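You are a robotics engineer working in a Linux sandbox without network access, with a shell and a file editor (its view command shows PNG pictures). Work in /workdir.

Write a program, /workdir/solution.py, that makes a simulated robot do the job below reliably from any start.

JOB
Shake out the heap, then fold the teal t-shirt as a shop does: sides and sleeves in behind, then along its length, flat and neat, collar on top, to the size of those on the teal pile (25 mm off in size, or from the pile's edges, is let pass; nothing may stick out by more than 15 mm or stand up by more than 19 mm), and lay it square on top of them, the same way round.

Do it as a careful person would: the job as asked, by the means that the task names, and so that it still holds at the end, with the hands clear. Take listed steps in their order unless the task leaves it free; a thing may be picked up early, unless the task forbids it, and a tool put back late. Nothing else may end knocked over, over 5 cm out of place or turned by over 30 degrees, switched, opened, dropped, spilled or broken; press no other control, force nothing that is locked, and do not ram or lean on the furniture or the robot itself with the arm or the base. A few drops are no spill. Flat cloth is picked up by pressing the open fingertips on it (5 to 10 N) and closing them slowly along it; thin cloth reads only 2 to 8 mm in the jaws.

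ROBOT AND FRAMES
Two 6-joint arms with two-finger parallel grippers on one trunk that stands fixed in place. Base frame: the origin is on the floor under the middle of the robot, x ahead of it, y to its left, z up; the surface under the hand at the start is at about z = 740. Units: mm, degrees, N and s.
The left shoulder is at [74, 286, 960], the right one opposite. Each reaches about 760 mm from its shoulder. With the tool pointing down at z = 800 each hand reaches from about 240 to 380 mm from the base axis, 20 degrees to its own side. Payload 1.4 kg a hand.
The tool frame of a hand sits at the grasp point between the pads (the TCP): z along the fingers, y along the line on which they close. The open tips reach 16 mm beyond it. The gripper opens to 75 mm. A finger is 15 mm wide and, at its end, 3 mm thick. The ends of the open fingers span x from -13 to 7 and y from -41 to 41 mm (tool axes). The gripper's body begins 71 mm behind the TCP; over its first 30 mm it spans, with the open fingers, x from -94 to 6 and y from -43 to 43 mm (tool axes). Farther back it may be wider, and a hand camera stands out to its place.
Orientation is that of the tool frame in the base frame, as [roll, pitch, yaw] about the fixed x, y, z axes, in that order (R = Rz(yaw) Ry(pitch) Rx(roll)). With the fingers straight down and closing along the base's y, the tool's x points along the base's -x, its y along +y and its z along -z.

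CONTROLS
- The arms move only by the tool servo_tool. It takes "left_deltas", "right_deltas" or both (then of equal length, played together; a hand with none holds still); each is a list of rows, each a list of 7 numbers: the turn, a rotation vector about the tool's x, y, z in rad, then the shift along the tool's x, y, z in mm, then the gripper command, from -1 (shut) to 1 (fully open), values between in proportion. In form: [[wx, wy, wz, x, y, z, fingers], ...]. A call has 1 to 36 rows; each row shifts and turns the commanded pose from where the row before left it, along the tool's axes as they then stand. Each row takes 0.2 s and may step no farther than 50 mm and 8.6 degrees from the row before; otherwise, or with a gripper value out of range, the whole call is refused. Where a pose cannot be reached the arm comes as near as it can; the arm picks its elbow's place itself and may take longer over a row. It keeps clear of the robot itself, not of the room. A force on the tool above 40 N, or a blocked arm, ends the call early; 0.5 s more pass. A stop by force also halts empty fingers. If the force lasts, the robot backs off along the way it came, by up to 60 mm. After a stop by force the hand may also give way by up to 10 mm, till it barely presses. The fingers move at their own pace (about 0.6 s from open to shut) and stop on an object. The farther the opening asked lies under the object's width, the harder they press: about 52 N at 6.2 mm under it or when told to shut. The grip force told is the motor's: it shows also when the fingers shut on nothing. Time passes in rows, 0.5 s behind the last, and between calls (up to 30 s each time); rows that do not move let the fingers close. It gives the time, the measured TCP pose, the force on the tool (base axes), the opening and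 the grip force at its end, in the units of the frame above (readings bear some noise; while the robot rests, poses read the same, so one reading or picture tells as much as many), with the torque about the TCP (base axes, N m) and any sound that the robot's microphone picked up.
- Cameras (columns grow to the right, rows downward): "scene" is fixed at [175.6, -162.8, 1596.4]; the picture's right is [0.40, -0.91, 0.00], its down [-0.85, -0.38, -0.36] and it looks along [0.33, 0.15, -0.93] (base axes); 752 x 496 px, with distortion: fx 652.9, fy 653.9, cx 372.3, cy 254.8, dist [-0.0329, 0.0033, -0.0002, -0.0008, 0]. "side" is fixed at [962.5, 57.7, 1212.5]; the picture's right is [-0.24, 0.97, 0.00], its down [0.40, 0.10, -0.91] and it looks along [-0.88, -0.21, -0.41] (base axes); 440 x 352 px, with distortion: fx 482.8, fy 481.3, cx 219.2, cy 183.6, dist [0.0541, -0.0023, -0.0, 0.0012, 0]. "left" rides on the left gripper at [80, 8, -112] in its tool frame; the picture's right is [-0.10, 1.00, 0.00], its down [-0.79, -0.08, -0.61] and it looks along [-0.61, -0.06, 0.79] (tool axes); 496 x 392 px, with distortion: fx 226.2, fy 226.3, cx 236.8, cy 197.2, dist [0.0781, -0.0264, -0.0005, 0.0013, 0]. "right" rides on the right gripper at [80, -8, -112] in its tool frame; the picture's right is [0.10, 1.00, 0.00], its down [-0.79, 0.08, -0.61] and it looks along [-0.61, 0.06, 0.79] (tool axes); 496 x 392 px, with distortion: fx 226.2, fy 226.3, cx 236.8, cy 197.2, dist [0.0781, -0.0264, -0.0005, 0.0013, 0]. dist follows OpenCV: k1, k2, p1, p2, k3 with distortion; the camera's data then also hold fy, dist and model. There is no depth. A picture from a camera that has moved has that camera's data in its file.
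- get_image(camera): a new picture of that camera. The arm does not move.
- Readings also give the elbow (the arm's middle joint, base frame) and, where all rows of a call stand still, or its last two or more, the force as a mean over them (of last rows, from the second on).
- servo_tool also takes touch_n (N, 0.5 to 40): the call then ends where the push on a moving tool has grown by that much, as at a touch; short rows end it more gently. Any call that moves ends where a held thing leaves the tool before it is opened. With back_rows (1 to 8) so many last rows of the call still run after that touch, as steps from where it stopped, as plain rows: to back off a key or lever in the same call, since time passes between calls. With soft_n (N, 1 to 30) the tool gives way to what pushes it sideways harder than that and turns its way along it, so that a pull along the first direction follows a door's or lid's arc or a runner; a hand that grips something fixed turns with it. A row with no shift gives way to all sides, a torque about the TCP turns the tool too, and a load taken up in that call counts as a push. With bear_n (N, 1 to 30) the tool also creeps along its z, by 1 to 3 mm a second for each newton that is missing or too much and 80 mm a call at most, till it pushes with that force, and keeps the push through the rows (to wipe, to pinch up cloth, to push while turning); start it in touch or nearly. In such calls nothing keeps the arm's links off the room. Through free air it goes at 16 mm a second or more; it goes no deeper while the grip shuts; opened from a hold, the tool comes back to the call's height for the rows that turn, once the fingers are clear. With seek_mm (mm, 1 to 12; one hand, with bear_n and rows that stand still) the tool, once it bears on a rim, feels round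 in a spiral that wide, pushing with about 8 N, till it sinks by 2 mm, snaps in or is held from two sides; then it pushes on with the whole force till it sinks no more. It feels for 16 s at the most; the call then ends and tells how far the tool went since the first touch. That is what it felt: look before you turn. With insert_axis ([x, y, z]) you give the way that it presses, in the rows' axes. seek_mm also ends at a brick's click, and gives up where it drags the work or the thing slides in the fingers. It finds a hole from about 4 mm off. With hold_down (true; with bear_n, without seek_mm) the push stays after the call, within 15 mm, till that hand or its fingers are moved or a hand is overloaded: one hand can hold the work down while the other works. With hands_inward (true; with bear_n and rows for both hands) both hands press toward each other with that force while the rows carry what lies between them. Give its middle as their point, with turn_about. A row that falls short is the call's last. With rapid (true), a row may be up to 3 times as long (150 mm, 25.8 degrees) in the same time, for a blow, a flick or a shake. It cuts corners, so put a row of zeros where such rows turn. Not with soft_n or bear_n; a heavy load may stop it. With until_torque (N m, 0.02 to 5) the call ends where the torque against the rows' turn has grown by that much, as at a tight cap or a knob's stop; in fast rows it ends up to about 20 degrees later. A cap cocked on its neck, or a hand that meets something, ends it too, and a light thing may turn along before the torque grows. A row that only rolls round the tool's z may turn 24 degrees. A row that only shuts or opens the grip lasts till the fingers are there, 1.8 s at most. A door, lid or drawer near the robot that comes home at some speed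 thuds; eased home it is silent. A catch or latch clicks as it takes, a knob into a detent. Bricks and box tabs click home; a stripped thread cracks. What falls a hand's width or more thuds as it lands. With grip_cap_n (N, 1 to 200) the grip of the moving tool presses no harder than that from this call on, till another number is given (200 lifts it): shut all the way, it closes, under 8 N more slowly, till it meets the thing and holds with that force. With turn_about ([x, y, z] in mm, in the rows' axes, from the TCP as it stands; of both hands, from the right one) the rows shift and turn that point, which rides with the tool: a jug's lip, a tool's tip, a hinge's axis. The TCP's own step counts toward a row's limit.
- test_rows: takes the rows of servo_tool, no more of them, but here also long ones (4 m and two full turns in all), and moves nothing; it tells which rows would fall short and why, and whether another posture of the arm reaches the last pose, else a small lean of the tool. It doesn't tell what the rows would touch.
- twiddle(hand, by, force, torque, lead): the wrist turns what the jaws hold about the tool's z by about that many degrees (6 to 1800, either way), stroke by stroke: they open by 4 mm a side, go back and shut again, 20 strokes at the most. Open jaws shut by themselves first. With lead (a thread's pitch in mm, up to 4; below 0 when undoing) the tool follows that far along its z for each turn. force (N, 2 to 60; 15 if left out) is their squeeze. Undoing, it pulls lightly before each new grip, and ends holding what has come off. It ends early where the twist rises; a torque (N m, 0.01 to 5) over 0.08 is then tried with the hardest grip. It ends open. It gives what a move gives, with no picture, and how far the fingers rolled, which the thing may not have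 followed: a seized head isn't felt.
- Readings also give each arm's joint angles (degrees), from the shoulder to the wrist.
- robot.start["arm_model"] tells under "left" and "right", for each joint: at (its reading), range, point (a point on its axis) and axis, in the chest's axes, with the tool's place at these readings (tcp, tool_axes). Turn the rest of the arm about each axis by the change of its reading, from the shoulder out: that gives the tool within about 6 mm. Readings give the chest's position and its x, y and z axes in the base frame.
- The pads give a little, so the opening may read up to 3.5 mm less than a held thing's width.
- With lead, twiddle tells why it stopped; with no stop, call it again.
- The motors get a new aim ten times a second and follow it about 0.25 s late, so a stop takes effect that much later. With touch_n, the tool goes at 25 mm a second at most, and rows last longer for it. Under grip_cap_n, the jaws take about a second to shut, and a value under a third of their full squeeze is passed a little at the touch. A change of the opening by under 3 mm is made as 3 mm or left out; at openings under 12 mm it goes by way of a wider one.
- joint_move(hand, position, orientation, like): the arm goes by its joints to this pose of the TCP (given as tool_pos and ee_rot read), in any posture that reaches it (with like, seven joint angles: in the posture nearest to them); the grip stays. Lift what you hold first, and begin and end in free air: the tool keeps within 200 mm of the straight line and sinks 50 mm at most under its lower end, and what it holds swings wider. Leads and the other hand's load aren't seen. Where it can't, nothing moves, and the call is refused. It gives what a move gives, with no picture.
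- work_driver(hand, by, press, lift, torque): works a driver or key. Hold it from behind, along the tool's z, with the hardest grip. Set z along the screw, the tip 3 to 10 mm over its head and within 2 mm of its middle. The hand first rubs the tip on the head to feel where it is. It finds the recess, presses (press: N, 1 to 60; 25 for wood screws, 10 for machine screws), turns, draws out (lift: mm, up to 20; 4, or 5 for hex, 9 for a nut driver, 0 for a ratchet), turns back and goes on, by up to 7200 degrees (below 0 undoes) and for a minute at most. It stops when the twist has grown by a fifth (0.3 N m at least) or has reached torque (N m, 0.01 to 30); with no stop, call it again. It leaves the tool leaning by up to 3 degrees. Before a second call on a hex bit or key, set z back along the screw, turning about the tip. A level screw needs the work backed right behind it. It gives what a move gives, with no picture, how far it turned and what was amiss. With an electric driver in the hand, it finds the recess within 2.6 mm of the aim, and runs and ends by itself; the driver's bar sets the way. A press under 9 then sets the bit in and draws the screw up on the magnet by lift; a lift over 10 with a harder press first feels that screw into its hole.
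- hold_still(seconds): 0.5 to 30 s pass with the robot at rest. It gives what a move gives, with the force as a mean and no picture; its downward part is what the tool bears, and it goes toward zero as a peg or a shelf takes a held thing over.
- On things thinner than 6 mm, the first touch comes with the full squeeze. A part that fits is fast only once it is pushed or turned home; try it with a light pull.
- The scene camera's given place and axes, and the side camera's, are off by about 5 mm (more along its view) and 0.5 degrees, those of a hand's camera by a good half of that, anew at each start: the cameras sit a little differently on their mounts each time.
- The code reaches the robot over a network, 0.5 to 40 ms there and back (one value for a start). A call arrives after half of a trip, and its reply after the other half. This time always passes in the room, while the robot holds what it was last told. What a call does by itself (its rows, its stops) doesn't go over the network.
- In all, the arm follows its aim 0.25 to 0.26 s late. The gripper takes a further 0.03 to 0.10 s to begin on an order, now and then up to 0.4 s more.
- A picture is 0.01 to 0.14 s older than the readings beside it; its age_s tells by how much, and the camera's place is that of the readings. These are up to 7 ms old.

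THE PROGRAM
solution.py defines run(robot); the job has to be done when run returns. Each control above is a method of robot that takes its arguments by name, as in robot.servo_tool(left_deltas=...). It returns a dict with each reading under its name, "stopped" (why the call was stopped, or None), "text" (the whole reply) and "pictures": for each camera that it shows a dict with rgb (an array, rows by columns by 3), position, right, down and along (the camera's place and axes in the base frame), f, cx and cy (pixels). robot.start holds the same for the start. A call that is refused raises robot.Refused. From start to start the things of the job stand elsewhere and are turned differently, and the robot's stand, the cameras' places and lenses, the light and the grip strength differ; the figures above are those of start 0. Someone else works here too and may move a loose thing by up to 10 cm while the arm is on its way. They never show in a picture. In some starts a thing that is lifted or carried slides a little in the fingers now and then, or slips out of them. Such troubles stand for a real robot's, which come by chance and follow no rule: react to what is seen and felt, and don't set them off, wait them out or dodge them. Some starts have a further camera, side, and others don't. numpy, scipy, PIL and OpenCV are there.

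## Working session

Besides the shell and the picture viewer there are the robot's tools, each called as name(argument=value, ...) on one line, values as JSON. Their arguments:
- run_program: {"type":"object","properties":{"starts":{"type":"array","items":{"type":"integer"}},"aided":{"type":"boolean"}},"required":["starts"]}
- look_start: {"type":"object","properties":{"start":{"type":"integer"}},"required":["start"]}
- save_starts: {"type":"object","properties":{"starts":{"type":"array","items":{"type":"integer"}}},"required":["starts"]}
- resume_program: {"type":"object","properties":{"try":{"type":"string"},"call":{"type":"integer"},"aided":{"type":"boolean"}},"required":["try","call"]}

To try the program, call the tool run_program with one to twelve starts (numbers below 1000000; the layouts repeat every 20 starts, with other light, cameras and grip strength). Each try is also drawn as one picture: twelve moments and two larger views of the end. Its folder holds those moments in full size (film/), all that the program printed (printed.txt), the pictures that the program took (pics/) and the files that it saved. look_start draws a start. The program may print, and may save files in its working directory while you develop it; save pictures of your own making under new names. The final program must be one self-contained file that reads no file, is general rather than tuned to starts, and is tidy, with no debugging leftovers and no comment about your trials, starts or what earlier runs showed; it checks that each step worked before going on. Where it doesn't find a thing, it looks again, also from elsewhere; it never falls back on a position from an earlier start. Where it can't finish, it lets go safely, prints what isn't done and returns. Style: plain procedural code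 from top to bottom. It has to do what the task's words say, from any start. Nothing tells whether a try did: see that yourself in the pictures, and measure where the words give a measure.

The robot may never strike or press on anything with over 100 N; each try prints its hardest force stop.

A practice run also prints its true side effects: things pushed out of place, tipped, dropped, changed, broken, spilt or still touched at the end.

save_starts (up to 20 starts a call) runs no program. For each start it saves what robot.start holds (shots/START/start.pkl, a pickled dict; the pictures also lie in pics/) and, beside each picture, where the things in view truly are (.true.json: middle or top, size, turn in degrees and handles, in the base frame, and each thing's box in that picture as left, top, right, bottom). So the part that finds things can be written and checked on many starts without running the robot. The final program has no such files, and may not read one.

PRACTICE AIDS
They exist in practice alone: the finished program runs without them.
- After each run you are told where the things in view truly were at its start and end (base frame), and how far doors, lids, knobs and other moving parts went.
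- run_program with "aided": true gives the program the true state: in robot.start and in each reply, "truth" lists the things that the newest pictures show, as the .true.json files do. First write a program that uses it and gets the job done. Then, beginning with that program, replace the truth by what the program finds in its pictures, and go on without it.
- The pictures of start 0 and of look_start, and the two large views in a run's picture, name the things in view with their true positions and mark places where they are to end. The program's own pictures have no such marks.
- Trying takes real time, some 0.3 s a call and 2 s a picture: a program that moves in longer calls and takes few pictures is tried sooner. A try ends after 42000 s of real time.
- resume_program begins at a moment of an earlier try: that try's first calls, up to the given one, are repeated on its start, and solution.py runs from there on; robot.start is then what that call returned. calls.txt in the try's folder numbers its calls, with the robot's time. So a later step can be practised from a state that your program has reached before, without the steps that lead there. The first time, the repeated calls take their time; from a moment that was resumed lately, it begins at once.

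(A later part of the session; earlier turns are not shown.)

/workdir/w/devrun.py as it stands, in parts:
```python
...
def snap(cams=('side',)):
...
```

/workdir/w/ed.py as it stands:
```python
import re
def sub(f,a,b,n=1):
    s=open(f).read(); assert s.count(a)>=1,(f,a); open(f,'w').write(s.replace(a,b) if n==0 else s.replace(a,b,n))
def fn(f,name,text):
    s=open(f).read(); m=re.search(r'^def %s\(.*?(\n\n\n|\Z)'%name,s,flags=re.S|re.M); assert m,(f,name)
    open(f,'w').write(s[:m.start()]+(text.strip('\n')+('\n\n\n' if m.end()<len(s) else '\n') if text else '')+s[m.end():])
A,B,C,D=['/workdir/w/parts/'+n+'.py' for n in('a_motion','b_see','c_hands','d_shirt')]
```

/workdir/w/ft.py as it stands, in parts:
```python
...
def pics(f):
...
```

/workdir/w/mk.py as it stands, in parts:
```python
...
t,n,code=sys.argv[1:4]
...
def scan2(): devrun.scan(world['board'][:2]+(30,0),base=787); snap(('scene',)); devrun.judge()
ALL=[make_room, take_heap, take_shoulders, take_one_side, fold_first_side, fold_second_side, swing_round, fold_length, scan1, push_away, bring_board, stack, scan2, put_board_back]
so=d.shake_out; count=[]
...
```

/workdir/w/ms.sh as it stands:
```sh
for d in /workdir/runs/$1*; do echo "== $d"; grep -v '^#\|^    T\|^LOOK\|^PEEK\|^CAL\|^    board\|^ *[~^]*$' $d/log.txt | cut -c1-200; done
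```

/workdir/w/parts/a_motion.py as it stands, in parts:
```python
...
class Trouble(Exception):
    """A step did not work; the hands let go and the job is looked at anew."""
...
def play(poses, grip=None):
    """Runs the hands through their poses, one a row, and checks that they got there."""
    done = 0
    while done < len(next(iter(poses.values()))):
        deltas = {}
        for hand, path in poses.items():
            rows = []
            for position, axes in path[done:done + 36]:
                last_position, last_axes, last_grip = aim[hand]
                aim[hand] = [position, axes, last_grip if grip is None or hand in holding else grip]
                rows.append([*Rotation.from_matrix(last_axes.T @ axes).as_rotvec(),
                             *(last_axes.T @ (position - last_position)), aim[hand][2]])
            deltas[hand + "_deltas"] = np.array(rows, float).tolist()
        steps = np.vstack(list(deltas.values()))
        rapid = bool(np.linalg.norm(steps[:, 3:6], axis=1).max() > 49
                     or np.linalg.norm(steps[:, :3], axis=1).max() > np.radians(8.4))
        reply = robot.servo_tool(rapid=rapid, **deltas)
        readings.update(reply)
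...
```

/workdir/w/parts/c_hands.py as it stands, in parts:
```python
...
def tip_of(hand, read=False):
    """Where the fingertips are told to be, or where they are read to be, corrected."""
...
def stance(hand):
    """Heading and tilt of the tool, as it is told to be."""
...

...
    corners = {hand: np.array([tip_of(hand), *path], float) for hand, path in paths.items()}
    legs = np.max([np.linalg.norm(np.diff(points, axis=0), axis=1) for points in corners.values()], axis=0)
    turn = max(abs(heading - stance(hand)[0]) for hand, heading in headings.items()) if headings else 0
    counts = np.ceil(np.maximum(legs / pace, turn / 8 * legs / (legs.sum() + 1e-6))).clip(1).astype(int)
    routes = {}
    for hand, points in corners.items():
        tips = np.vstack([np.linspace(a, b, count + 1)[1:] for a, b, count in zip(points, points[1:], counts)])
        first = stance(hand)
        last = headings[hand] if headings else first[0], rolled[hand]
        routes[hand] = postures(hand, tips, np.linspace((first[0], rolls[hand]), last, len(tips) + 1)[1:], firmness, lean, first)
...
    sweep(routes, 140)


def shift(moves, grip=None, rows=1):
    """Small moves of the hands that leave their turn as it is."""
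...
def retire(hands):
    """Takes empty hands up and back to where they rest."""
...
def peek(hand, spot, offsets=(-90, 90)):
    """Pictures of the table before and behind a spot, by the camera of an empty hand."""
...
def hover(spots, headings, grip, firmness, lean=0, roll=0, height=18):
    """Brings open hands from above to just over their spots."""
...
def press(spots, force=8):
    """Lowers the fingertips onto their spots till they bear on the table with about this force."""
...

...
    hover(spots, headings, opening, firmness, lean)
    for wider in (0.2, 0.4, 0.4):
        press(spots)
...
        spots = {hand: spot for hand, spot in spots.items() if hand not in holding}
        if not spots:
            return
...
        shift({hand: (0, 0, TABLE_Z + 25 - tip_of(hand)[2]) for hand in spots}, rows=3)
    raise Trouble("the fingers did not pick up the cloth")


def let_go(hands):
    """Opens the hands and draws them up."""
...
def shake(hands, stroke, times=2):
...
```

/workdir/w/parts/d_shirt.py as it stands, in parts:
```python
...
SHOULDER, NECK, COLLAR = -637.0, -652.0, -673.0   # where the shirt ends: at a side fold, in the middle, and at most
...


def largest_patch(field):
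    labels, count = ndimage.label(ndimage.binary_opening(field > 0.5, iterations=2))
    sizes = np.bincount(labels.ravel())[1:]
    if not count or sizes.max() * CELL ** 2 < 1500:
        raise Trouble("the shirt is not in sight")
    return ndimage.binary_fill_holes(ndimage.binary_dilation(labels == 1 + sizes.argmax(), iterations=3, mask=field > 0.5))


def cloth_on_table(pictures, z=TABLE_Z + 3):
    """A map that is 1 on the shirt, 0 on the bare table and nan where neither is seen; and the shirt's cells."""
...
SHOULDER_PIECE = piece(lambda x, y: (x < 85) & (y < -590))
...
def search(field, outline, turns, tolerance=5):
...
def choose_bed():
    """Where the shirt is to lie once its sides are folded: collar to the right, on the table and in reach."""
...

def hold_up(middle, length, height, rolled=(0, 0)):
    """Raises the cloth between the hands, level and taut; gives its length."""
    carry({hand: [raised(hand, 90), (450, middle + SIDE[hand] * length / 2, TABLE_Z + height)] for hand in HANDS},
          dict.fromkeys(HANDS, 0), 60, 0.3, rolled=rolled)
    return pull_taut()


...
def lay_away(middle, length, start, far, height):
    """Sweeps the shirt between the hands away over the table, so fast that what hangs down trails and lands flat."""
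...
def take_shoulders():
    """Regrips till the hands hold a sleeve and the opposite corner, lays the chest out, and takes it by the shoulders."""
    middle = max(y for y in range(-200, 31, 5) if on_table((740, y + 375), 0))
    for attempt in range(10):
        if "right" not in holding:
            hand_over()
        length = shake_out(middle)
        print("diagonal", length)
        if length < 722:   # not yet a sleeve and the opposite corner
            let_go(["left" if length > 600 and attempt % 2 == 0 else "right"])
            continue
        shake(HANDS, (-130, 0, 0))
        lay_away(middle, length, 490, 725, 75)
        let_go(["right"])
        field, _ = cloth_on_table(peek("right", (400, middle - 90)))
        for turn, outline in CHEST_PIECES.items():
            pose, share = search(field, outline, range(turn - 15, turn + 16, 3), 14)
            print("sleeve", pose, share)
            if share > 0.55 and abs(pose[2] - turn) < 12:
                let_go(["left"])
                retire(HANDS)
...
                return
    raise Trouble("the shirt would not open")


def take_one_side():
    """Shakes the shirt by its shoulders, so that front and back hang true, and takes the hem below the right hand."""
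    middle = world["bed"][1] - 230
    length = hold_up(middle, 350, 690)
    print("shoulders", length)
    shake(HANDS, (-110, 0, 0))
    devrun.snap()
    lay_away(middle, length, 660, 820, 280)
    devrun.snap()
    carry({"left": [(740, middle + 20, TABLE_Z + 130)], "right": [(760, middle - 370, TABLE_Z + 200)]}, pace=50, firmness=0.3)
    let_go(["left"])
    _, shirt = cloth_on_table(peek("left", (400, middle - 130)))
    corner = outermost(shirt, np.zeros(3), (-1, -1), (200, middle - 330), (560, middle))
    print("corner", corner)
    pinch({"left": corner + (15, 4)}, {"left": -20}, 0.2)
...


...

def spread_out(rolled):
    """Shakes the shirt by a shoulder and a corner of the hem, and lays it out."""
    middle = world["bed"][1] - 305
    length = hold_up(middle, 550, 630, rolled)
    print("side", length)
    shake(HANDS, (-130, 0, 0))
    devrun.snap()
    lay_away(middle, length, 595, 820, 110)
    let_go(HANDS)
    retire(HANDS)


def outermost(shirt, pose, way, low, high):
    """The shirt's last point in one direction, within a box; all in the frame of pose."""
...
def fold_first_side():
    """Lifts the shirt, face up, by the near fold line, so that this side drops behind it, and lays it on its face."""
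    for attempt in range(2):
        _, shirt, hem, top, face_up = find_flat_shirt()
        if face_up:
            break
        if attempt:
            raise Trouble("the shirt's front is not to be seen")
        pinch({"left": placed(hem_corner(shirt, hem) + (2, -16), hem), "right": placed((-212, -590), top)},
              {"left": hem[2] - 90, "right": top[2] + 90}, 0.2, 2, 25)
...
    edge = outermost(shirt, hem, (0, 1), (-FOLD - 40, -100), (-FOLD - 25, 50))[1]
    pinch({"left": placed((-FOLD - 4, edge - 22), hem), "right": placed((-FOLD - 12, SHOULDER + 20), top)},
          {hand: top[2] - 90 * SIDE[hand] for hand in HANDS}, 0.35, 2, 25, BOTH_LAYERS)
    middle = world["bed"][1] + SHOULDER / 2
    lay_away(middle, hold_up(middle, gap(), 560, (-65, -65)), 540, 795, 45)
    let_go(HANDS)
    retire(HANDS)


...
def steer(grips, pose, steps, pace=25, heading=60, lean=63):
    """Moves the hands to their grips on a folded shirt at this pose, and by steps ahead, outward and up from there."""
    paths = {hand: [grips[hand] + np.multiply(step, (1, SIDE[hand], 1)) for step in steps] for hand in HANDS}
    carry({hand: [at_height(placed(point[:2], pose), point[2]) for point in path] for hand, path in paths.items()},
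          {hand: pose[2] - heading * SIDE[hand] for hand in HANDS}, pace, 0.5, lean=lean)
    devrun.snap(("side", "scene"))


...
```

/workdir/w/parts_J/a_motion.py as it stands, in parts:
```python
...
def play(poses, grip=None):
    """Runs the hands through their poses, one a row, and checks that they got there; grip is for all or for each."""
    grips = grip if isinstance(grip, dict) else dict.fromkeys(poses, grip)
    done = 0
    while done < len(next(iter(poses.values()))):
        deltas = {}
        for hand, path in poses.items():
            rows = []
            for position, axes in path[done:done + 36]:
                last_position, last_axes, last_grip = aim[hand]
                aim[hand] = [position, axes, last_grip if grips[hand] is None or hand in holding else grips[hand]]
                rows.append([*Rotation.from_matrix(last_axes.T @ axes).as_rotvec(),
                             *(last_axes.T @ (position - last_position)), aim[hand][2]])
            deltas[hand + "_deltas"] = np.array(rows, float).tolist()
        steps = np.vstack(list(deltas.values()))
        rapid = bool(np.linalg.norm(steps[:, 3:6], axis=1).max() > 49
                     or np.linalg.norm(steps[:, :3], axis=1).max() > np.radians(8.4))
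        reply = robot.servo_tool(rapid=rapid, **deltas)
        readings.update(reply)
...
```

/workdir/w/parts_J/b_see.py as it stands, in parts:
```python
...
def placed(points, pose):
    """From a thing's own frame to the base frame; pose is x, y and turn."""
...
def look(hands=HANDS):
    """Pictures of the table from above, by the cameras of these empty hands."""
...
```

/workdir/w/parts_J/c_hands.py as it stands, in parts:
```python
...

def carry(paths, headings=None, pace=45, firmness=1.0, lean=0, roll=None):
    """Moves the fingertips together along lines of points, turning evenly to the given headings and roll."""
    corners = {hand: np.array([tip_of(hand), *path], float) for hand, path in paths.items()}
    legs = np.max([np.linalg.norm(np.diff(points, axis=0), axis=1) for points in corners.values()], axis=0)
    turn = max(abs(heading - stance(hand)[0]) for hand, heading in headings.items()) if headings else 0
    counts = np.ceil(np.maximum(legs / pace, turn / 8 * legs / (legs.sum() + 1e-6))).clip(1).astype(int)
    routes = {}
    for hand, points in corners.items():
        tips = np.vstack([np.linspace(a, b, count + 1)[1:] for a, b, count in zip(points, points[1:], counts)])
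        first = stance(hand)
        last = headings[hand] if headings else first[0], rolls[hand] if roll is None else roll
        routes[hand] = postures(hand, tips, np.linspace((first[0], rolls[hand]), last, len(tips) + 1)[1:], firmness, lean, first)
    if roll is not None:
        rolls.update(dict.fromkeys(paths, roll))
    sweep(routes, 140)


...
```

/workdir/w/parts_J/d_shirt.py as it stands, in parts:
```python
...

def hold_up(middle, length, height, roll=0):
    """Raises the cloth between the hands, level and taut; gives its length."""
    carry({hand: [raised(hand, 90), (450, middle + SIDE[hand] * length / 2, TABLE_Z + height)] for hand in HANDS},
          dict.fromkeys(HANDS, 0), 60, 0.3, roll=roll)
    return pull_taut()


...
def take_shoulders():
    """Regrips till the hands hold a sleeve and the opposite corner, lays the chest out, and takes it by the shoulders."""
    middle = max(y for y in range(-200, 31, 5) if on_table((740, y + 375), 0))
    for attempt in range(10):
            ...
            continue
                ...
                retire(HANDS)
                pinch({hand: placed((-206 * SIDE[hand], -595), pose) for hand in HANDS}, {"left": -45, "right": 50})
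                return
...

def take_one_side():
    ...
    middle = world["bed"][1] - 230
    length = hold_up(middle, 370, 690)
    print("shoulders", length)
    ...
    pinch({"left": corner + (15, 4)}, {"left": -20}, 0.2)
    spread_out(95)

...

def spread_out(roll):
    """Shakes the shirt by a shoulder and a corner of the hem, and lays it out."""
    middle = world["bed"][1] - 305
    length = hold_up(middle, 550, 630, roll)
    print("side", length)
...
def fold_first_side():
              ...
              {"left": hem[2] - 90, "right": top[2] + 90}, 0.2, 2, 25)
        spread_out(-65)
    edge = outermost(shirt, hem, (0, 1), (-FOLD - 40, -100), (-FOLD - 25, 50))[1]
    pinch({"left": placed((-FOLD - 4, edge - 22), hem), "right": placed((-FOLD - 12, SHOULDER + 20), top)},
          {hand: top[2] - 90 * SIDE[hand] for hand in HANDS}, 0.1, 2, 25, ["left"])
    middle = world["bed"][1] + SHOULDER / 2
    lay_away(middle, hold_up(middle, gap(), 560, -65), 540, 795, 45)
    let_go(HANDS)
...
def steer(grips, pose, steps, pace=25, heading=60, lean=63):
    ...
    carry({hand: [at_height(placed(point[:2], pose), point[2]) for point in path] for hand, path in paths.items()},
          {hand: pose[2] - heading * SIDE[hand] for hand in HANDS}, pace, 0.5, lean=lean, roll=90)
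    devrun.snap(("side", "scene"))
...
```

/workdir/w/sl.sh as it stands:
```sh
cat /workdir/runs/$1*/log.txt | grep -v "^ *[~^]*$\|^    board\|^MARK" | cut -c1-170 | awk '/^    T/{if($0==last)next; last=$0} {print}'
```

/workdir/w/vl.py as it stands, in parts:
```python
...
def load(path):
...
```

```bash
cd /workdir; cp -r w/parts w/parts_J; cd w; python3 - <<'E'
from ed import *
sub(C,'''def carry(paths, headings=None, pace=45, firmness=1.0, lean=0, roll=None):
    """Moves the fingertips together along lines of points, turning evenly to the given headings and roll."""''','''def carry(paths, headings=None, pace=45, firmness=1.0, lean=0, rolled=()):
    """Moves the fingertips together along lines of points, turning evenly to the given headings and rolls."""
    rolled = rolls | dict(zip(HANDS, rolled))''')
sub(C,"rolls[hand] if roll is None else roll","rolled[hand]")
sub(C,'''    if roll is not None:
        rolls.update(dict.fromkeys(paths, roll))
''','''    rolls.update(rolled)
''')
fn(C,'pinch','''
def pinch(spots, headings, opening=0.4, firmness=1.0, lean=0, least=1.0):
    """Presses the open fingertips on the cloth and shuts them across the heading, till they hold at least so many mm."""
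    hover(spots, headings, opening, firmness, lean)
    for wider in (0.2, 0.4, 0.4):
        press(spots)
        shift(dict.fromkeys(spots, (0, 0, 0)), grip=-1)
        holding.update(hand for hand in spots if readings[hand + "_grip_width"] > least)
        spots = {hand: spot for hand, spot in spots.items() if hand not in holding}
        if not spots:
            return
        shift(dict.fromkeys(spots, (0, 0, 0)), grip=opening + wider)
        shift({hand: (0, 0, TABLE_Z + 25 - tip_of(hand)[2]) for hand in spots}, rows=3)
    raise Trouble("the fingers did not pick up the cloth")
''')
sub(A,'''; grip is for all or for each."""
    grips = grip if isinstance(grip, dict) else dict.fromkeys(poses, grip)
''','''."""
''')
sub(A,"last_grip if grips[hand] is None or hand in holding else grips[hand]","last_grip if grip is None or hand in holding else grip")
sub(D,"def hold_up(middle, length, height, roll=0)","def hold_up(middle, length, height, rolled=(0, 0))")
sub(D,"60, 0.3, roll=roll)","60, 0.3, rolled=rolled)")
sub(D,'''pinch({hand: placed((-206 * SIDE[hand], -595), pose) for hand in HANDS}, {"left": -45, "right": 50})''','''pinch({"left": placed((-206, -595), pose), "right": placed((178, -607), pose)}, {"left": -45, "right": 108}, 0.4, 2)''')
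sub(D,"hold_up(middle, 370, 690)","hold_up(middle, 350, 690)")
sub(D,"spread_out(95)","spread_out((-80, 108))")
sub(D,"def spread_out(roll)","def spread_out(rolled)")
sub(D,"hold_up(middle, 550, 630, roll)","hold_up(middle, 550, 630, rolled)")
sub(D,"spread_out(-65)","spread_out((-65, -65))")
sub(D,"560, -65)","560, (-65, -65))")
sub(D,'''0.1, 2, 25, ["left"])''','''0.35, 2, 25, BOTH_LAYERS)''')
sub(D,"lean=lean, roll=90)","lean=lean)")
sub(D,"\n\n\ndef largest_patch","\nBOTH_LAYERS = 2.7   # the jaws read more than this when they hold front and back together\n\n\ndef largest_patch")
E
grep -n "roll=\|grip={" parts/*.py; cat /tmp/t4.py; grep -h -A1 "^inspect" /workdir/runs/06*/log.txt | head -20; grep -h "w[0-9.]* |r.*w[0-9]\.[0-9]$" /workdir/runs/064_start25/log.txt | head -20
```

```text
parts/a_motion.py:59:def tool_axes(heading, tilt, roll=0):
parts/c_hands.py:30:def options(hand, tip, heading, firmness=1.0, lean=0, roll=0, finger=FINGER):
parts/c_hands.py:51:def awkwardness(hand, tip, heading=0.0, firmness=1.0, lean=0, roll=0):
parts/c_hands.py:126:def hover(spots, headings, grip, firmness, lean=0, roll=0, height=18):
parts/d_shirt.py:187:        x = next((x for x in choices if all(awkwardness(hand, np.array([x, lanes[hand], TABLE_Z + z]), 0, 0.3, roll=rolls[hand]) < 8
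d.devrun.keep=lambda *a:0; d.devrun.snap=lambda *a:print('   ',*[(tip_of(h),np.array(stance(h))) for h in HANDS])
pi=d.pinch
def pin(*a,**k): pi(*a,**k); print('pinch'); d.devrun.snap()
d.pinch=pin
for f in '073_start81/look_162 066_start40/look_076 074_start97/look_076'.split():
    print('=====',f)
    W,E=pickle.load(open(f'runs/{f}.pkl','rb'))[1:3]; world.update(W); errors.update(E); holding.clear(); holding.update(HANDS); world['bed']=choose_bed()
    d.peek=lambda *a:pics(f); d.pull_taut=lambda:gap(); d.shake_out=lambda m:hold_up(m,630,550)*0+731; la=lay_away; d.lay_away=lambda m,l,*a:la(m,min(l,615),*a)
    take_shoulders()
    d.pull_taut=lambda:gap()+45; om=d.outermost; d.outermost=lambda s,p,*a:np.array([400,-120.])
    take_one_side(); d.outermost=om
W,E=pickle.load(open(f'runs/069_start46/look_101.pkl','rb'))[1:3]; world.update(W); errors.update(E)
d.look=lambda *a:pics("069_start46/look_101"); up=[False,True]; d.shows_print=lambda *a:up.pop(0); d.pull_taut=lambda:gap()
fold_first_side()
holding.clear(); holding.add('right'); d.peek=lambda *a:pics('073_start81/look_054')
try: shake_out(30)
except Trouble as e: print(e)
inspect [684.5 245.6  -1.1] 1.0 [666.  242.1   3.1] 1.0
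print 0.26332288401253917
--
inspect [672.  254.4   2.1] 1.0 [678.  238.1   2. ] 1.0
print 0.0
--
inspect [684.  244.4  -0.9] 1.0 [665.8 241.7   3.1] 1.0
print 0.2727272727272727
--
inspect [638.7 259.8   1.2] 1.0 [652.7 245.    1. ] 0.9333333333333333
print 0.0
--
inspect [684.2 244.6  -0.9] 1.0 [666.5 241.4   3.1] 1.0
print 0.2711598746081505
--
inspect [699.4 267.7   2.9] 0.6610169491525424 [676.7 257.1   0.8] 0.8666666666666667
print 0.0
--
inspect [684.2 244.5  -1. ] 1.0 [662.5 242.5   3.4] 1.0
print 0.27586206896551724
#92 2r 122.7s 9R  |l 469,169,1037 e-2,0,4 F-2,-0,-1 w0.0 |r 351,-113,1102 e-1,2,3 F1,1,2 w0.0
#95 3r 126.3s 15R  |l 369,89,1202 e-1,-1,-3 F0,0,-1 w0.0 |r 444,-516,1093 e-0,4,5 F-0,0,1 w0.0
#98 3r 128.7s 8R  |l 335,259,1111 e1,-3,-1 F2,-1,2 w0.0 |r 337,-303,1115 e0,-3,4 F-1,0,-1 w0.0
#102 71r 139.4s 1  |l 545,230,765 e10,-5,24 F-1,-0,10 w4.6 |r 558,-385,758 e9,1,27 F-2,1,6 w2.9
#103 36r 142.3s 11R  |l 424,243,1330 e-4,-4,-4 F-1,1,-6 w4.2 |r 446,-352,1294 e1,7,-6 F-0,-0,-3 w2.7
#104 9r 143.1s 1  |l 429,260,1327 e0,-8,-7 F1,-2,1 w4.2 |r 444,-369,1296 e-1,9,-5 F-2,2,-5 w2.7
#105 8r 143.9s 1  |l 430,270,1328 e1,-16,-7 F2,-3,3 w4.4 |r 444,-377,1296 e-1,18,-5 F-2,4,-5 w2.7
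#106 20r 145.5s 5  |l 253,254,1300 e4,-10,-8 F2,-2,-1 w4.4 |r 277,-378,1285 e3,6,-1 F0,3,1 w2.7
#108 69r 150.0s 19  |l 772,268,818 e2,-5,3 F-8,1,2 w4.2 |r 785,-379,783 e-2,7,-1 F-4,1,1 w2.7
#113 2r 157.9s 9R  |l 469,166,1038 e-2,-3,4 F-2,-0,-0 w0.0 |r 352,-115,1101 e1,0,1 F-1,-2,-2 w0.0
#116 3r 161.6s 15R  |l 370,88,1202 e0,-2,-3 F1,-1,1 w0.0 |r 441,-520,1093 e-4,1,6 F-2,1,-1 w0.0
#119 2r 163.9s 8R  |l 337,260,1113 e3,-2,2 F1,-0,2 w0.0 |r 339,-300,1114 e2,-0,3 F2,1,2 w0.0
#123 14r 169.7s 1  |l 468,229,763 e16,-5,19 F-0,-0,9 w2.3 |r 368,-225,757 e14,0,15 F-1,-0,9 w1.7
#124 52r 174.5s 20R  |l 619,229,788 e-1,-3,8 F-1,1,-0 w2.1 |r 713,-234,772 e-2,2,10 F0,-1,0 w1.7
#144 3r 200.2s 9R  |l 469,165,1037 e-1,-4,3 F-3,0,-2 w0.0 |r 352,-112,1106 e1,3,6 F-1,-1,1 w0.0
#147 5r 203.8s 15R  |l 370,89,1204 e-0,-1,-1 F0,2,-1 w0.0 |r 443,-520,1091 e-1,0,4 F-3,2,-3 w0.0
#150 3r 206.1s 8R  |l 336,260,1113 e1,-2,2 F2,-0,2 w0.0 |r 337,-299,1114 e0,1,3 F2,-1,2 w0.0
#154 14r 212.1s 1  |l 257,123,763 e15,-16,18 F1,1,7 w2.1 |r 278,-120,756 e21,13,14 F-0,-2,12 w1.7
#155 58r 216.0s 16R  |l 586,151,817 e2,-4,7 F-7,2,-0 w1.9 |r 600,-111,811 e3,4,12 F-1,1,1 w1.7
#158 23r 217.4s 3  |l 590,146,777 e7,-5,23 F1,-0,6 w1.9 |r 602,-107,759 e4,4,16 F-6,-0,2 w1.7
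```

```bash
cd /workdir; python3 w/ft.py 069_start46/st/94 "$(cat /tmp/t4.py)" 2>&1 | cut -c1-200 | tail -52; python3 w/mk.py 075_start86 84 'pass'; python3 - <<'E'
import json,glob
for s in range(20):
    fs=glob.glob(f'/workdir/shots/{s}/**/*scene*.true.json',recursive=True)
    if not fs: continue
    T=json.load(open(fs[0])); T=T if isinstance(T,list) else T.get('things',T)
    print(s,[(t['name'],[round(v) for v in t['centre'][:2]],round(t.get('yaw',0))) for t in T if t['name'] in('teal t-shirt','shirt board')])
E
```

```text
===== 066_start40/look_076
diagonal 731.0
lay 290 490 615
lay 725 75 615
sleeve [975.3 138.5 -43.4] 0.9801980198019802
pinch
    (array([ 411.3, -145.2,  718. ]), array([-45.,  30.])) (array([ 683.3, -424. ,  727. ]), array([33., 48.]))
shoulders 394.99999999999966
    (array([ 450.,  180., 1430.]), array([-5., 96.])) (array([ 450., -170., 1430.]), array([ 0., 99.]))
lay 290 660 394.99999999999966
lay 820 280 394.99999999999966
    (array([ 820. ,  210.5, 1020. ]), array([ 0., 87.])) (array([ 820. , -200.5, 1020. ]), array([ 0., 90.]))
corner [ 400. -120.]
pinch
    (array([ 409.8, -109.9,  720.3]), array([-20.,  27.])) (array([ 760., -365.,  940.]), array([ 0., 69.]))
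side 594.9999999999993
    (array([ 450.,  205., 1370.]), array([ 0., 78.])) (array([ 450., -345., 1370.]), array([ 0., 72.]))
lay 290 595 594.9999999999993
lay 810 110 594.9999999999993
===== 074_start97/look_076
diagonal 731.0
lay 290 490 615
lay 725 75 615
sleeve [947.2 203.5 -45.6] 0.9801980198019802
pinch
    (array([371.8, -58.4, 717.7]), array([-45.,  12.])) (array([ 628.3, -347.6,  717.5]), array([58., 33.]))
shoulders 395.00000000000017
    (array([ 450.,  235., 1430.]), array([-5., 96.])) (array([ 450., -115., 1430.]), array([ 5., 99.]))
lay 290 660 395.00000000000017
lay 820 280 395.00000000000017
    (array([ 820. ,  265.5, 1020. ]), array([ 0., 84.])) (array([ 820. , -145.5, 1020. ]), array([ 5., 87.]))
corner [ 400. -120.]
pinch
    (array([ 409.8, -109.8,  720.3]), array([-20.,  27.])) (array([ 760., -310.,  940.]), array([ 5., 66.]))
side 594.9999999999998
    (array([ 450.,  260., 1370.]), array([ 0., 75.])) (array([ 450., -290., 1370.]), array([ 0., 69.]))
lay 290 595 594.9999999999998
lay 820 110 594.9999999999998
inspect [675.1 249.2   1. ] 0.9322033898305084 [661.3 253.3   3.1] 0.9111111111111111
pinch
    (array([447.6, 224.9, 721. ]), array([-89.,  24.])) (array([ 473.9, -346.5,  721.6]), array([93.1, 24. ]))
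side 550.0000000000002
    (array([ 450.,  260., 1370.]), array([-10.,  78.])) (array([ 450., -290., 1370.]), array([ 5., 78.]))
lay 290 595 550.0000000000002
lay 820 110 550.0000000000002
inspect [675.1 249.2   1. ] 0.9322033898305084 [661.3 253.3   3.1] 0.9111111111111111
pinch
    (array([522.2, 224. , 716.6]), array([-86.9,  24. ])) (array([ 535.2, -369.8,  719.6]), array([83.1, 27. ]))
lay 290 540 593.957200691063
lay 795 45 593.957200691063
pinch
    (array([ 425.9, -205.1,  715. ]), array([-29.7,  42. ])) (array([ 430., -450., 1220.]), array([-5., 66.]))
0 [('teal t-shirt', [497, -159], 0), ('shirt board', [362, -517], -104)]
1 [('teal t-shirt', [451, -127], 0), ('shirt board', [364, -506], -99)]
2 [('teal t-shirt', [505, -103], 0)]
3 [('teal t-shirt', [503, -74], 0), ('shirt board', [400, -475], -88)]
4 [('teal t-shirt', [514, -155], 0)]
5 [('teal t-shirt', [487, -131], 0)]
6 [('teal t-shirt', [518, -56], 0), ('shirt board', [435, -491], -86)]
7 [('teal t-shirt', [452, -151], 0), ('shirt board', [334, -582], -89)]
8 [('teal t-shirt', [458, -81], 0)]
9 [('teal t-shirt', [493, -118], 0)]
10 [('teal t-shirt', [538, 20], 0)]
11 [('teal t-shirt', [533, -44], 0), ('shirt board', [454, -517], -92)]
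12 [('teal t-shirt', [468, 49], 0), ('shirt board', [545, -380], -77)]
13 [('teal t-shirt', [526, 46], 0), ('shirt board', [578, -345], -73)]
14 [('teal t-shirt', [478, 39], 0), ('shirt board', [519, -381], -80)]
15 [('teal t-shirt', [462, -71], 0)]
16 [('teal t-shirt', [531, -40], 0)]
17 [('teal t-shirt', [477, -121], 0), ('shirt board', [418, -531], -85)]
18 [('teal t-shirt', [512, 26], 0)]
19 [('teal t-shirt', [534, 63], 0)]
```

```bash
cd /workdir/w; python3 - <<'E'
from ed import *
sub(D,'''pinch({"left": placed((-206, -595), pose), "right": placed((178, -607), pose)}, {"left": -45, "right": 108}, 0.4, 2)''','''pinch({hand: placed((-206 * SIDE[hand], -595), pose) for hand in HANDS}, {"left": -45, "right": 50})''')
fn(D,'take_one_side','''
def lay_other_end(width, height):
    """Shakes the shirt by one end, so that front and back hang true, and lays the other end out; gives where."""
    middle = world["bed"][1] - 350
    width = hold_up(middle, width, height + 30)
    print("end", width)
    shake(HANDS, (-110, 0, 0))
    devrun.snap()
    lay_away(middle, width, height, 820, 280)
    return middle


def take_hem():
    middle = lay_other_end(370, 660)
    let_go(HANDS)
    retire(HANDS)
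    _, shirt = cloth_on_table(look())
    left, right = (outermost(shirt, np.zeros(3), (-1, SIDE[hand]), (200, middle - 330), (560, middle + 330)) for hand in HANDS)
    print("corners", left, right)
    if abs(np.linalg.norm(left - right) - 450) > 70:
        raise Trouble("the hem does not lie open")
    pinch({"left": left + (13, -13), "right": right + (15, 5)}, {"left": -125, "right": 20}, 0.3, 2)


def take_one_side():
    """The left hand keeps its corner of the hem, and the right one takes the shoulder of that side."""
    middle = lay_other_end(390, 730)
    carry({"left": [(760, middle + 370, TABLE_Z + 200)], "right": [(740, middle - 30, TABLE_Z + 130)]}, pace=50, firmness=0.3)
    let_go(["right"])
    field, _ = cloth_on_table(peek("right", (390, middle + 100)))
    pose, share = search(field, SHOULDER_PIECE, range(-114, -59, 3), 10)
    print("shoulder", pose, share)
    if share < 0.5:
        raise Trouble("the shoulder does not lie open")
    pinch({"right": placed((-190, -600), pose)}, {"right": pose[2] + 100})
    spread_out((108, -80))   # the left hand rolls the long way round, as its corner has been turned over
''')
E
sed -i 's/take_shoulders, take_one_side/take_shoulders, take_hem, take_one_side/' mk.py
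cat > /tmp/t4.py <<'E'
d.devrun.keep=lambda *a:0; d.devrun.snap=lambda *a:print('   ',*[(tip_of(h),np.array(stance(h))) for h in HANDS])
pi=d.pinch
def pin(*a,**k): pi(*a,**k); print('pinch'); d.devrun.snap()
d.pinch=pin; se=d.search
for f in '073_start81/look_162 066_start40/look_076 074_start97/look_076'.split():
    print('=====',f)
    W,E=pickle.load(open(f'runs/{f}.pkl','rb'))[1:3]; world.update(W); errors.update(E); holding.clear(); holding.update(HANDS); world['bed']=choose_bed(); m=world['bed'][1]-350; print(m)
    d.look=d.peek=lambda *a:pics(f); d.pull_taut=lambda:gap(); d.shake_out=lambda m:hold_up(m,630,550)*0+731; la=lay_away; d.lay_away=lambda m,l,*a:la(m,min(l,615),*a)
    d.search=se; take_shoulders()
    d.pull_taut=lambda:gap()+45; om=d.outermost; d.outermost=lambda s,p,w,*a:np.array([410,m+230*w[1]])
    take_hem(); d.search=lambda *a:(np.array([1010,m,-90.]),1); take_one_side(); d.outermost=om
E
cd ..; python3 w/ft.py 069_start46/st/94 "$(cat /tmp/t4.py)" 2>&1 | cut -c1-200 | tail -52; python3 w/mk.py 075_start86 84 'pass'
```

```text
===== 066_start40/look_076
-115.0
diagonal 731.0
lay 290 490 615
lay 725 75 615
sleeve [975.3 138.5 -43.4] 0.9801980198019802
pinch
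    (array([ 411.3, -145.2,  718. ]), array([-45.,  30.])) (array([ 712.9, -434.7,  729. ]), array([15., 48.]))
end 415.0000000000001
    (array([ 450.,   70., 1430.]), array([ -5., 102.])) (array([ 450., -300., 1430.]), array([ 0., 96.]))
lay 290 660 415.0000000000001
lay 820 280 415.0000000000001
corners [410. 115.] [ 410. -345.]
pinch
    (array([416.3, 105.6, 721.1]), array([-125.,   -0.])) (array([ 418.5, -339.3,  723.5]), array([20., -0.]))
end 435.00000000000017
    (array([ 450.,   80., 1500.]), array([ -5., 117.])) (array([ 450., -310., 1500.]), array([  0., 111.]))
lay 290 730 435.00000000000017
lay 820 280 435.00000000000017
shoulder [1010. -115.  -90.] 1
pinch
    (array([760., 255., 940.]), array([-5., 72.])) (array([405. ,  69.7, 722.2]), array([10., 21.]))
side 595.0
    (array([ 450.,  205., 1370.]), array([-10.,  72.])) (array([ 450., -345., 1370.]), array([ 0., 75.]))
lay 290 595 595.0
lay 820 110 595.0
===== 074_start97/look_076
-60.0
diagonal 731.0
lay 290 490 615
lay 725 75 615
sleeve [947.2 203.5 -45.6] 0.9801980198019802
pinch
    (array([371.8, -58.4, 717.7]), array([-45.,  12.])) (array([ 656. , -359. ,  716.5]), array([40., 33.]))
end 415.0000000000001
    (array([ 450.,  125., 1430.]), array([-5., 99.])) (array([ 450., -245., 1430.]), array([ 0., 96.]))
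lay 290 660 415.0000000000001
lay 820 280 415.0000000000001
corners [410. 170.] [ 410. -290.]
pinch
    (array([416.3, 159.7, 721.9]), array([-125.,   -0.])) (array([ 419. , -285.3,  724.3]), array([20., -0.]))
end 435.00000000000045
    (array([ 450.,  135., 1500.]), array([ -5., 114.])) (array([ 450., -255., 1500.]), array([  0., 111.]))
lay 290 730 435.00000000000045
lay 820 280 435.00000000000045
shoulder [1010.  -60.  -90.] 1
pinch
    (array([760., 310., 940.]), array([ 0., 69.])) (array([404.7, 123.5, 719.9]), array([10., 30.]))
side 595.0000000000005
    (array([ 450.,  260., 1370.]), array([ 0., 69.])) (array([ 450., -290., 1370.]), array([ 0., 75.]))
lay 290 595 595.0000000000005
lay 820 110 595.0000000000005
```

run_program(starts=[102,115], aided=true)

```text
start 102: the program ran to its end; ended at 208 s after 143 calls; force stops 0; side effects: shirt board was pushed out of place; picture: runs/076_start102/film.png
truly, at the start (base frame, mm): teal t-shirt middle [505.0, -103.0, 784.0], its own corners (two of the hem, then the upper outer ends) [[503.0, -9.0, 744.0], [523.0, -115.0, 742.0], [385.0, -15.0, 752.0], [569.0, -38.0, 741.0]], the middle of its top edge [466.0, -210.0, 745.0], 12% lying open
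truly, at the end (base frame, mm): teal t-shirt middle [742.0, -52.0, 749.0], its own corners (two of the hem, then the upper outer ends) [[883.0, 319.0, 745.0], [563.0, 221.0, 742.0], [520.0, -275.0, 751.0], [643.0, -124.0, 747.0]], the middle of its top edge [870.0, -367.0, 763.0], 56% lying open; folded teal t-shirt middle [371.0, -594.0, 777.0], turned -87.0 degrees
truly, parts that move: smoked cupboard door turns from 0 (shut) to 110 (open) degrees: 0 at the start, 0 to 0 on the way, 0 at the end

start 115: the program ran to its end; ended at 171 s after 120 calls; force stops 0; side effects: shirt board was pushed out of place; shop shirt is still touched; picture: runs/076_start115/film.png
truly, at the start (base frame, mm): teal t-shirt middle [462.0, -71.0, 784.0], its own corners (two of the hem, then the upper outer ends) [[471.0, -164.0, 744.0], [443.0, -60.0, 742.0], [588.0, -149.0, 752.0], [403.0, -140.0, 741.0]], the middle of its top edge [493.0, 39.0, 745.0], 12% lying open; folded teal t-shirt middle [406.0, -522.0, 777.0], turned -84.0 degrees
truly, at the end (base frame, mm): teal t-shirt middle [601.0, 21.0, 762.0], its own corners (two of the hem, then the upper outer ends) [[754.0, 266.0, 895.0], [694.0, -11.0, 749.0], [515.0, -210.0, 741.0], [433.0, 179.0, 757.0]], the middle of its top edge [351.0, -95.0, 742.0], 51% lying open
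truly, parts that move: smoked cupboard door turns from 0 (shut) to 110 (open) degrees: 0 at the start, 0 to 0 on the way, 0 at the end
```

```bash
cd /workdir; sh w/ms.sh 076; python3 w/lk.py -s1 4 '076_102:>60' '076_115:>60' 2>&1 | tail -3
```

```text
== /workdir/runs/076_start102
[445. 290.   0.]
MARK cal 22 10:46:25
room [ 373.6 -599.1    0. ] 556.8342504634287
board [ 391.4 -537.7    4.2] goal [ 373.6 -599.1    0. ]
MARK make_room 34 10:46:53
MARK take_heap 46 10:47:59
diagonal 748.4428606981875
lay 290 490 748.4428606981875
lay 725 75 748.4428606981875
sleeve [900.3 192.4 -45.3] 0.9207920792079208
MARK take_shoulders 82 10:58:19
end 430.03131439397595
lay 290 660 430.03131439397595
lay 820 280 430.03131439397595
corners [402.9 191.2] [ 402. -243.]
MARK take_hem 104 11:04:17
end 426.4667255526691
lay 290 730 426.4667255526691
lay 820 280 426.4667255526691
shoulder [994.9 106.9 -62.4] 0.5555555555555556
side 704.3401451141823
lay 290 595 704.3401451141823
lay 820 110 704.3401451141823
MARK take_one_side 136 11:15:12
inspect [751.9 312.6  19.1] 0.6949152542372882 [773.2 297.1   7. ] 0.6888888888888889
Traceback (most recent call last):
  File "solution.py", line 20, in run
    return steps(*ALL)
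  File "solution.py", line 14, in steps
    for f in fs: f(); mark(f.__name__)
  File "/workdir/w/parts/d_shirt.py", line 303, in fold_first_side
    _, shirt, hem, top, face_up = find_flat_shirt()
  File "/workdir/w/parts/d_shirt.py", line 292, in find_flat_shirt
    raise Trouble("the shirt does not lie flat")
a_motion.Trouble: the shirt does not lie flat
== /workdir/runs/076_start115
[445. 290.   0.]
MARK cal 22 10:46:24
room [ 382.7 -599.2    0. ] 562.0442846664465
board [ 411.2 -526.5    4.9] goal [ 382.7 -599.2    0. ]
MARK make_room 34 10:46:55
MARK take_heap 46 10:47:49
diagonal 767.3677698739358
lay 290 490 767.3677698739358
lay 725 75 767.3677698739358
sleeve [921.7 277.2 -43.1] 0.8415841584158416
MARK take_shoulders 85 10:58:31
end 409.871722828528
lay 290 660 409.871722828528
lay 820 280 409.871722828528
corners [418.2 139.3] [ 410.4 -256.2]
MARK take_hem 107 11:04:13
end 387.75471013155686
lay 290 730 387.75471013155686
lay 820 280 387.75471013155686
shoulder [948.8 204.5 -46.4] 0.4222222222222222
Traceback (most recent call last):
  File "solution.py", line 20, in run
    return steps(*ALL)
  File "solution.py", line 14, in steps
    for f in fs: f(); mark(f.__name__)
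  File "/workdir/w/parts/d_shirt.py", line 257, in take_one_side
    raise Trouble("the shoulder does not lie open")
a_motion.Trouble: the shoulder does not lie open
```

View /workdir/w/o.png

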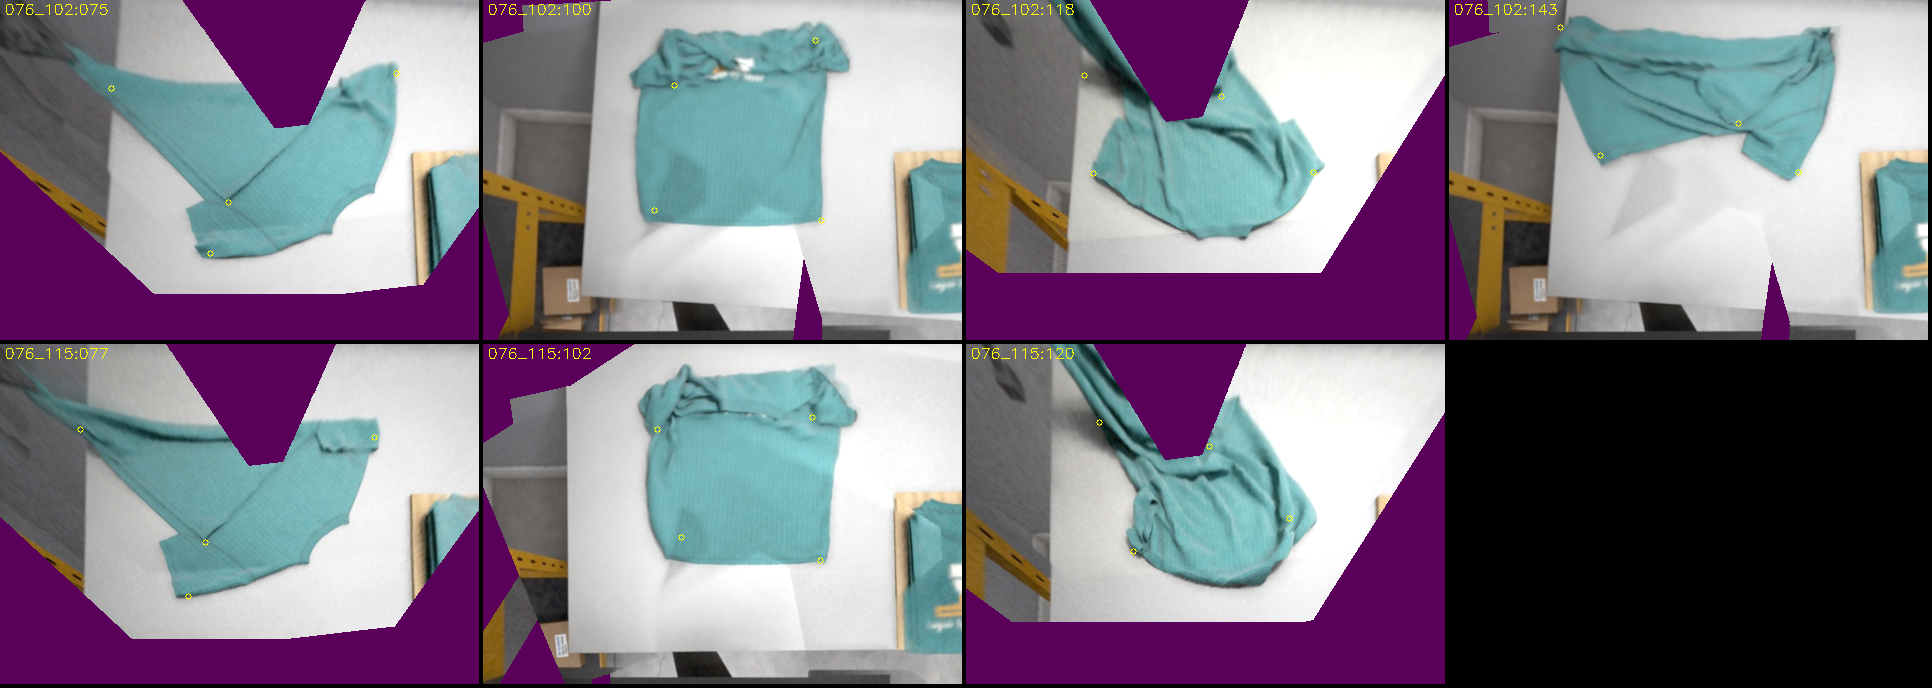

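```bash
cd /workdir; python3 w/lk.py -s2 -b250,950,-450,400 3 '076_102:100,118,143' '076_115:102,120' 2>&1 | tail -3; sh w/sl.sh 076_start115 | sed -n '/^#85/,$p' | cut -c1-150; ls runs/076*/snap*
```

```text
#85 90r 116.0s 1  |l 371,-14,759 e11,-5,22 F2,-1,9 w4.0 |r 664,-298,766 e23,4,40 F0,-0,8 w4.1
    T [[724, 419, 699], [447, 77, 753], [709, -337, 752], [309, 119, 742]] neck [490, -205, 742] open 0.61 top 767.0
#86 53r 119.5s 14R  |l 441,120,1422 e1,-3,-8 F-2,2,-5 w2.7 |r 417,-242,1448 e-0,3,-4 F1,0,2 w4.0
    T [[461, 163, 832], [437, -258, 847], [440, -212, 1286], [427, 97, 1277]] neck [421, -55, 1375] open 0.11 top 1456.0
#87 8r 120.3s 1  |l 446,134,1422 e6,-10,-8 F1,-2,2 w2.7 |r 421,-258,1442 e5,9,-9 F2,2,2 w4.0
#88 9r 121.0s 1  |l 446,142,1420 e5,-18,-9 F1,-4,2 w2.9 |r 420,-269,1441 e4,14,-10 F1,4,4 w4.1
end 409.871722828528
#89 36r 123.3s 8R  |l 445,144,1419 e5,-16,-11 F0,-3,-2 w2.9 |r 431,-261,1435 e17,18,-15 F0,1,-3 w4.1
    T [[459, 143, 835], [471, -227, 836], [460, -230, 1272], [422, 142, 1271]] neck [423, -62, 1389] open 0.17 top 1445.0
lay 290 660 409.871722828528
lay 820 280 409.871722828528
#91 28r 125.0s 5  |l 278,132,1398 e0,-16,-4 F1,-2,2 w2.9 |r 254,-267,1402 e2,5,3 F1,2,2 w4.1
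    T [[312, 84, 811], [285, -261, 826], [277, -249, 1263], [255, 123, 1250]] neck [247, -71, 1384] open 0.11 top 1426.0
#92 45r 128.2s 12R  |l 806,142,1017 e-2,-12,-1 F-9,1,-1 w2.7 |r 790,-261,1048 e-2,10,4 F-5,1,-1 w4.0
    T [[469, 102, 741], [409, -243, 742], [774, -226, 873], [767, 126, 873]] neck [777, -56, 981] open 0.56 top 1041.0
#93 17r 129.3s 1  |l 808,150,1024 e1,-4,6 F-7,3,0 w41.8 |r 790,-265,1050 e-1,6,5 F1,0,1 w41.0
#94 7r 130.1s 1  |l 809,149,1033 e2,-5,-13 F8,-1,-2 w41.8 |r 791,-268,1058 e1,3,-15 F-2,1,-1 w41.0
#95 3r 132.2s 8R  |l 337,267,1116 e3,6,5 F0,0,1 w41.8 |r 341,-294,1113 e4,6,2 F1,-0,2 w41.0
#96 3r 134.5s 9R  |l 468,170,1036 e-3,1,2 F-5,-1,-1 w0.0 |r 349,-116,1101 e-2,-1,1 F0,-0,0 w0.0
#99 5r 138.1s 15R  |l 373,89,1202 e3,-1,-3 F-0,0,-0 w0.0 |r 443,-520,1090 e-1,0,3 F-2,0,-1 w0.0
#102 3r 140.4s 8R  |l 334,262,1113 e0,0,2 F3,-0,2 w0.0 |r 338,-302,1110 e1,-2,-1 F1,0,1 w0.0
LOOK 102
    T [[468, 103, 741], [409, -245, 742], [768, -225, 757], [738, 163, 764]] neck [770, -60, 761] open 0.61 top 796.0
corners [418.2 139.3] [ 410.4 -256.2]
#103 4r 143.1s 9R  |l 435,120,829 e1,-0,7 F-0,1,1 w48.8 |r 430,-246,830 e4,2,7 F-2,0,1 w48.8
#104 4r 144.0s 2  |l 436,120,778 e3,-1,8 F-0,-1,2 w48.8 |r 430,-245,777 e4,2,6 F0,0,1 w48.8
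#105 18r 145.1s 3  |l 441,120,759 e14,-4,19 F1,-1,8 w48.8 |r 427,-246,757 e7,3,15 F3,-0,10 w48.8
#106 13r 145.8s 1  |l 441,119,758 e16,-5,22 F-0,-1,10 w48.8 |r 427,-246,757 e7,3,14 F4,0,9 w48.8
#107 81r 151.4s 1  |l 451,114,759 e25,-10,23 F1,-1,8 w4.0 |r 425,-243,758 e6,6,15 F1,1,8 w2.3
    T [[468, 108, 741], [409, -251, 743], [768, -225, 757], [738, 163, 764]] neck [770, -60, 761] open 0.6 top 796.0
#108 57r 155.5s 17R  |l 441,123,1488 e0,-10,-8 F1,-1,2 w3.4 |r 414,-250,1512 e3,6,-4 F0,1,1 w2.3
    T [[461, 79, 1483], [451, -242, 1483], [505, -283, 978], [506, 158, 988]] neck [465, -107, 838] open 0.12 top 1517.0
#109 12r 156.6s 1  |l 449,128,1483 e7,-22,-13 F-0,-3,-0 w3.4 |r 416,-260,1511 e6,12,-6 F1,3,3 w2.3
end 387.75471013155686
#110 34r 158.8s 8R  |l 456,125,1484 e15,-25,-12 F2,-3,3 w3.4 |r 426,-262,1503 e16,10,-12 F0,2,-3 w2.3
    T [[466, 86, 1460], [463, -255, 1473], [513, -271, 967], [429, 85, 944]] neck [404, -116, 838] open 0.14 top 1509.0
lay 290 730 387.75471013155686
lay 820 280 387.75471013155686
#112 25r 160.3s 5  |l 280,121,1467 e2,-17,-2 F2,-3,2 w3.4 |r 254,-252,1471 e2,10,5 F-0,2,1 w2.3
    T [[283, 89, 1443], [277, -252, 1461], [261, -298, 950], [225, 126, 924]] neck [206, -114, 817] open 0.13 top 1493.0
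#113 43r 163.4s 12R  |l 805,128,1015 e-2,-13,-2 F-2,-0,-0 w3.2 |r 794,-250,1052 e2,11,7 F-2,1,1 w2.3
    T [[808, 95, 986], [803, -233, 1002], [463, -232, 741], [440, 177, 759]] neck [329, -82, 742] open 0.58 top 1036.0
#114 22r 165.0s 5R  |l 743,295,927 e-4,-15,-16 F6,-2,-2 w3.4 |r 718,-74,909 e-0,11,14 F2,2,1 w2.3
    T [[755, 253, 895], [730, -76, 869], [505, -214, 741], [438, 178, 757]] neck [346, -93, 742] open 0.5 top 941.0
#115 17r 166.1s 1  |r 717,-80,906 e-0,5,12 F-1,-1,-1 w41.2
#116 14r 167.1s 2  |r 716,-86,950 e-2,-0,-15 F-1,-0,-2 w41.2
    T [[754, 266, 895], [694, -11, 749], [515, -210, 741], [433, 179, 757]] neck [351, -95, 742] open 0.51 top 942.0
#117 32r 169.5s 9R  |r 144,53,1031 e4,3,2 F-0,-1,-0 w0.0
#119 17r 170.9s 4R  |r 330,58,1034 e3,-0,3 F-1,-2,-1 w0.0
PEEK 120
shoulder [948.8 204.5 -46.4] 0.4222222222222222
Traceback (most recent call last):
  File "solution.py", line 20, in run
    return steps(*ALL)
  File "solution.py", line 14, in steps
    for f in fs: f(); mark(f.__name__)
  File "/workdir/w/parts/d_shirt.py", line 257, in take_one_side
    raise Trouble("the shoulder does not lie open")
a_motion.Trouble: the shoulder does not lie open
runs/076_start102/snap_088_side.png
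runs/076_start102/snap_109_side.png
runs/076_start102/snap_131_side.png
runs/076_start115/snap_090_side.png
runs/076_start115/snap_111_side.png
```

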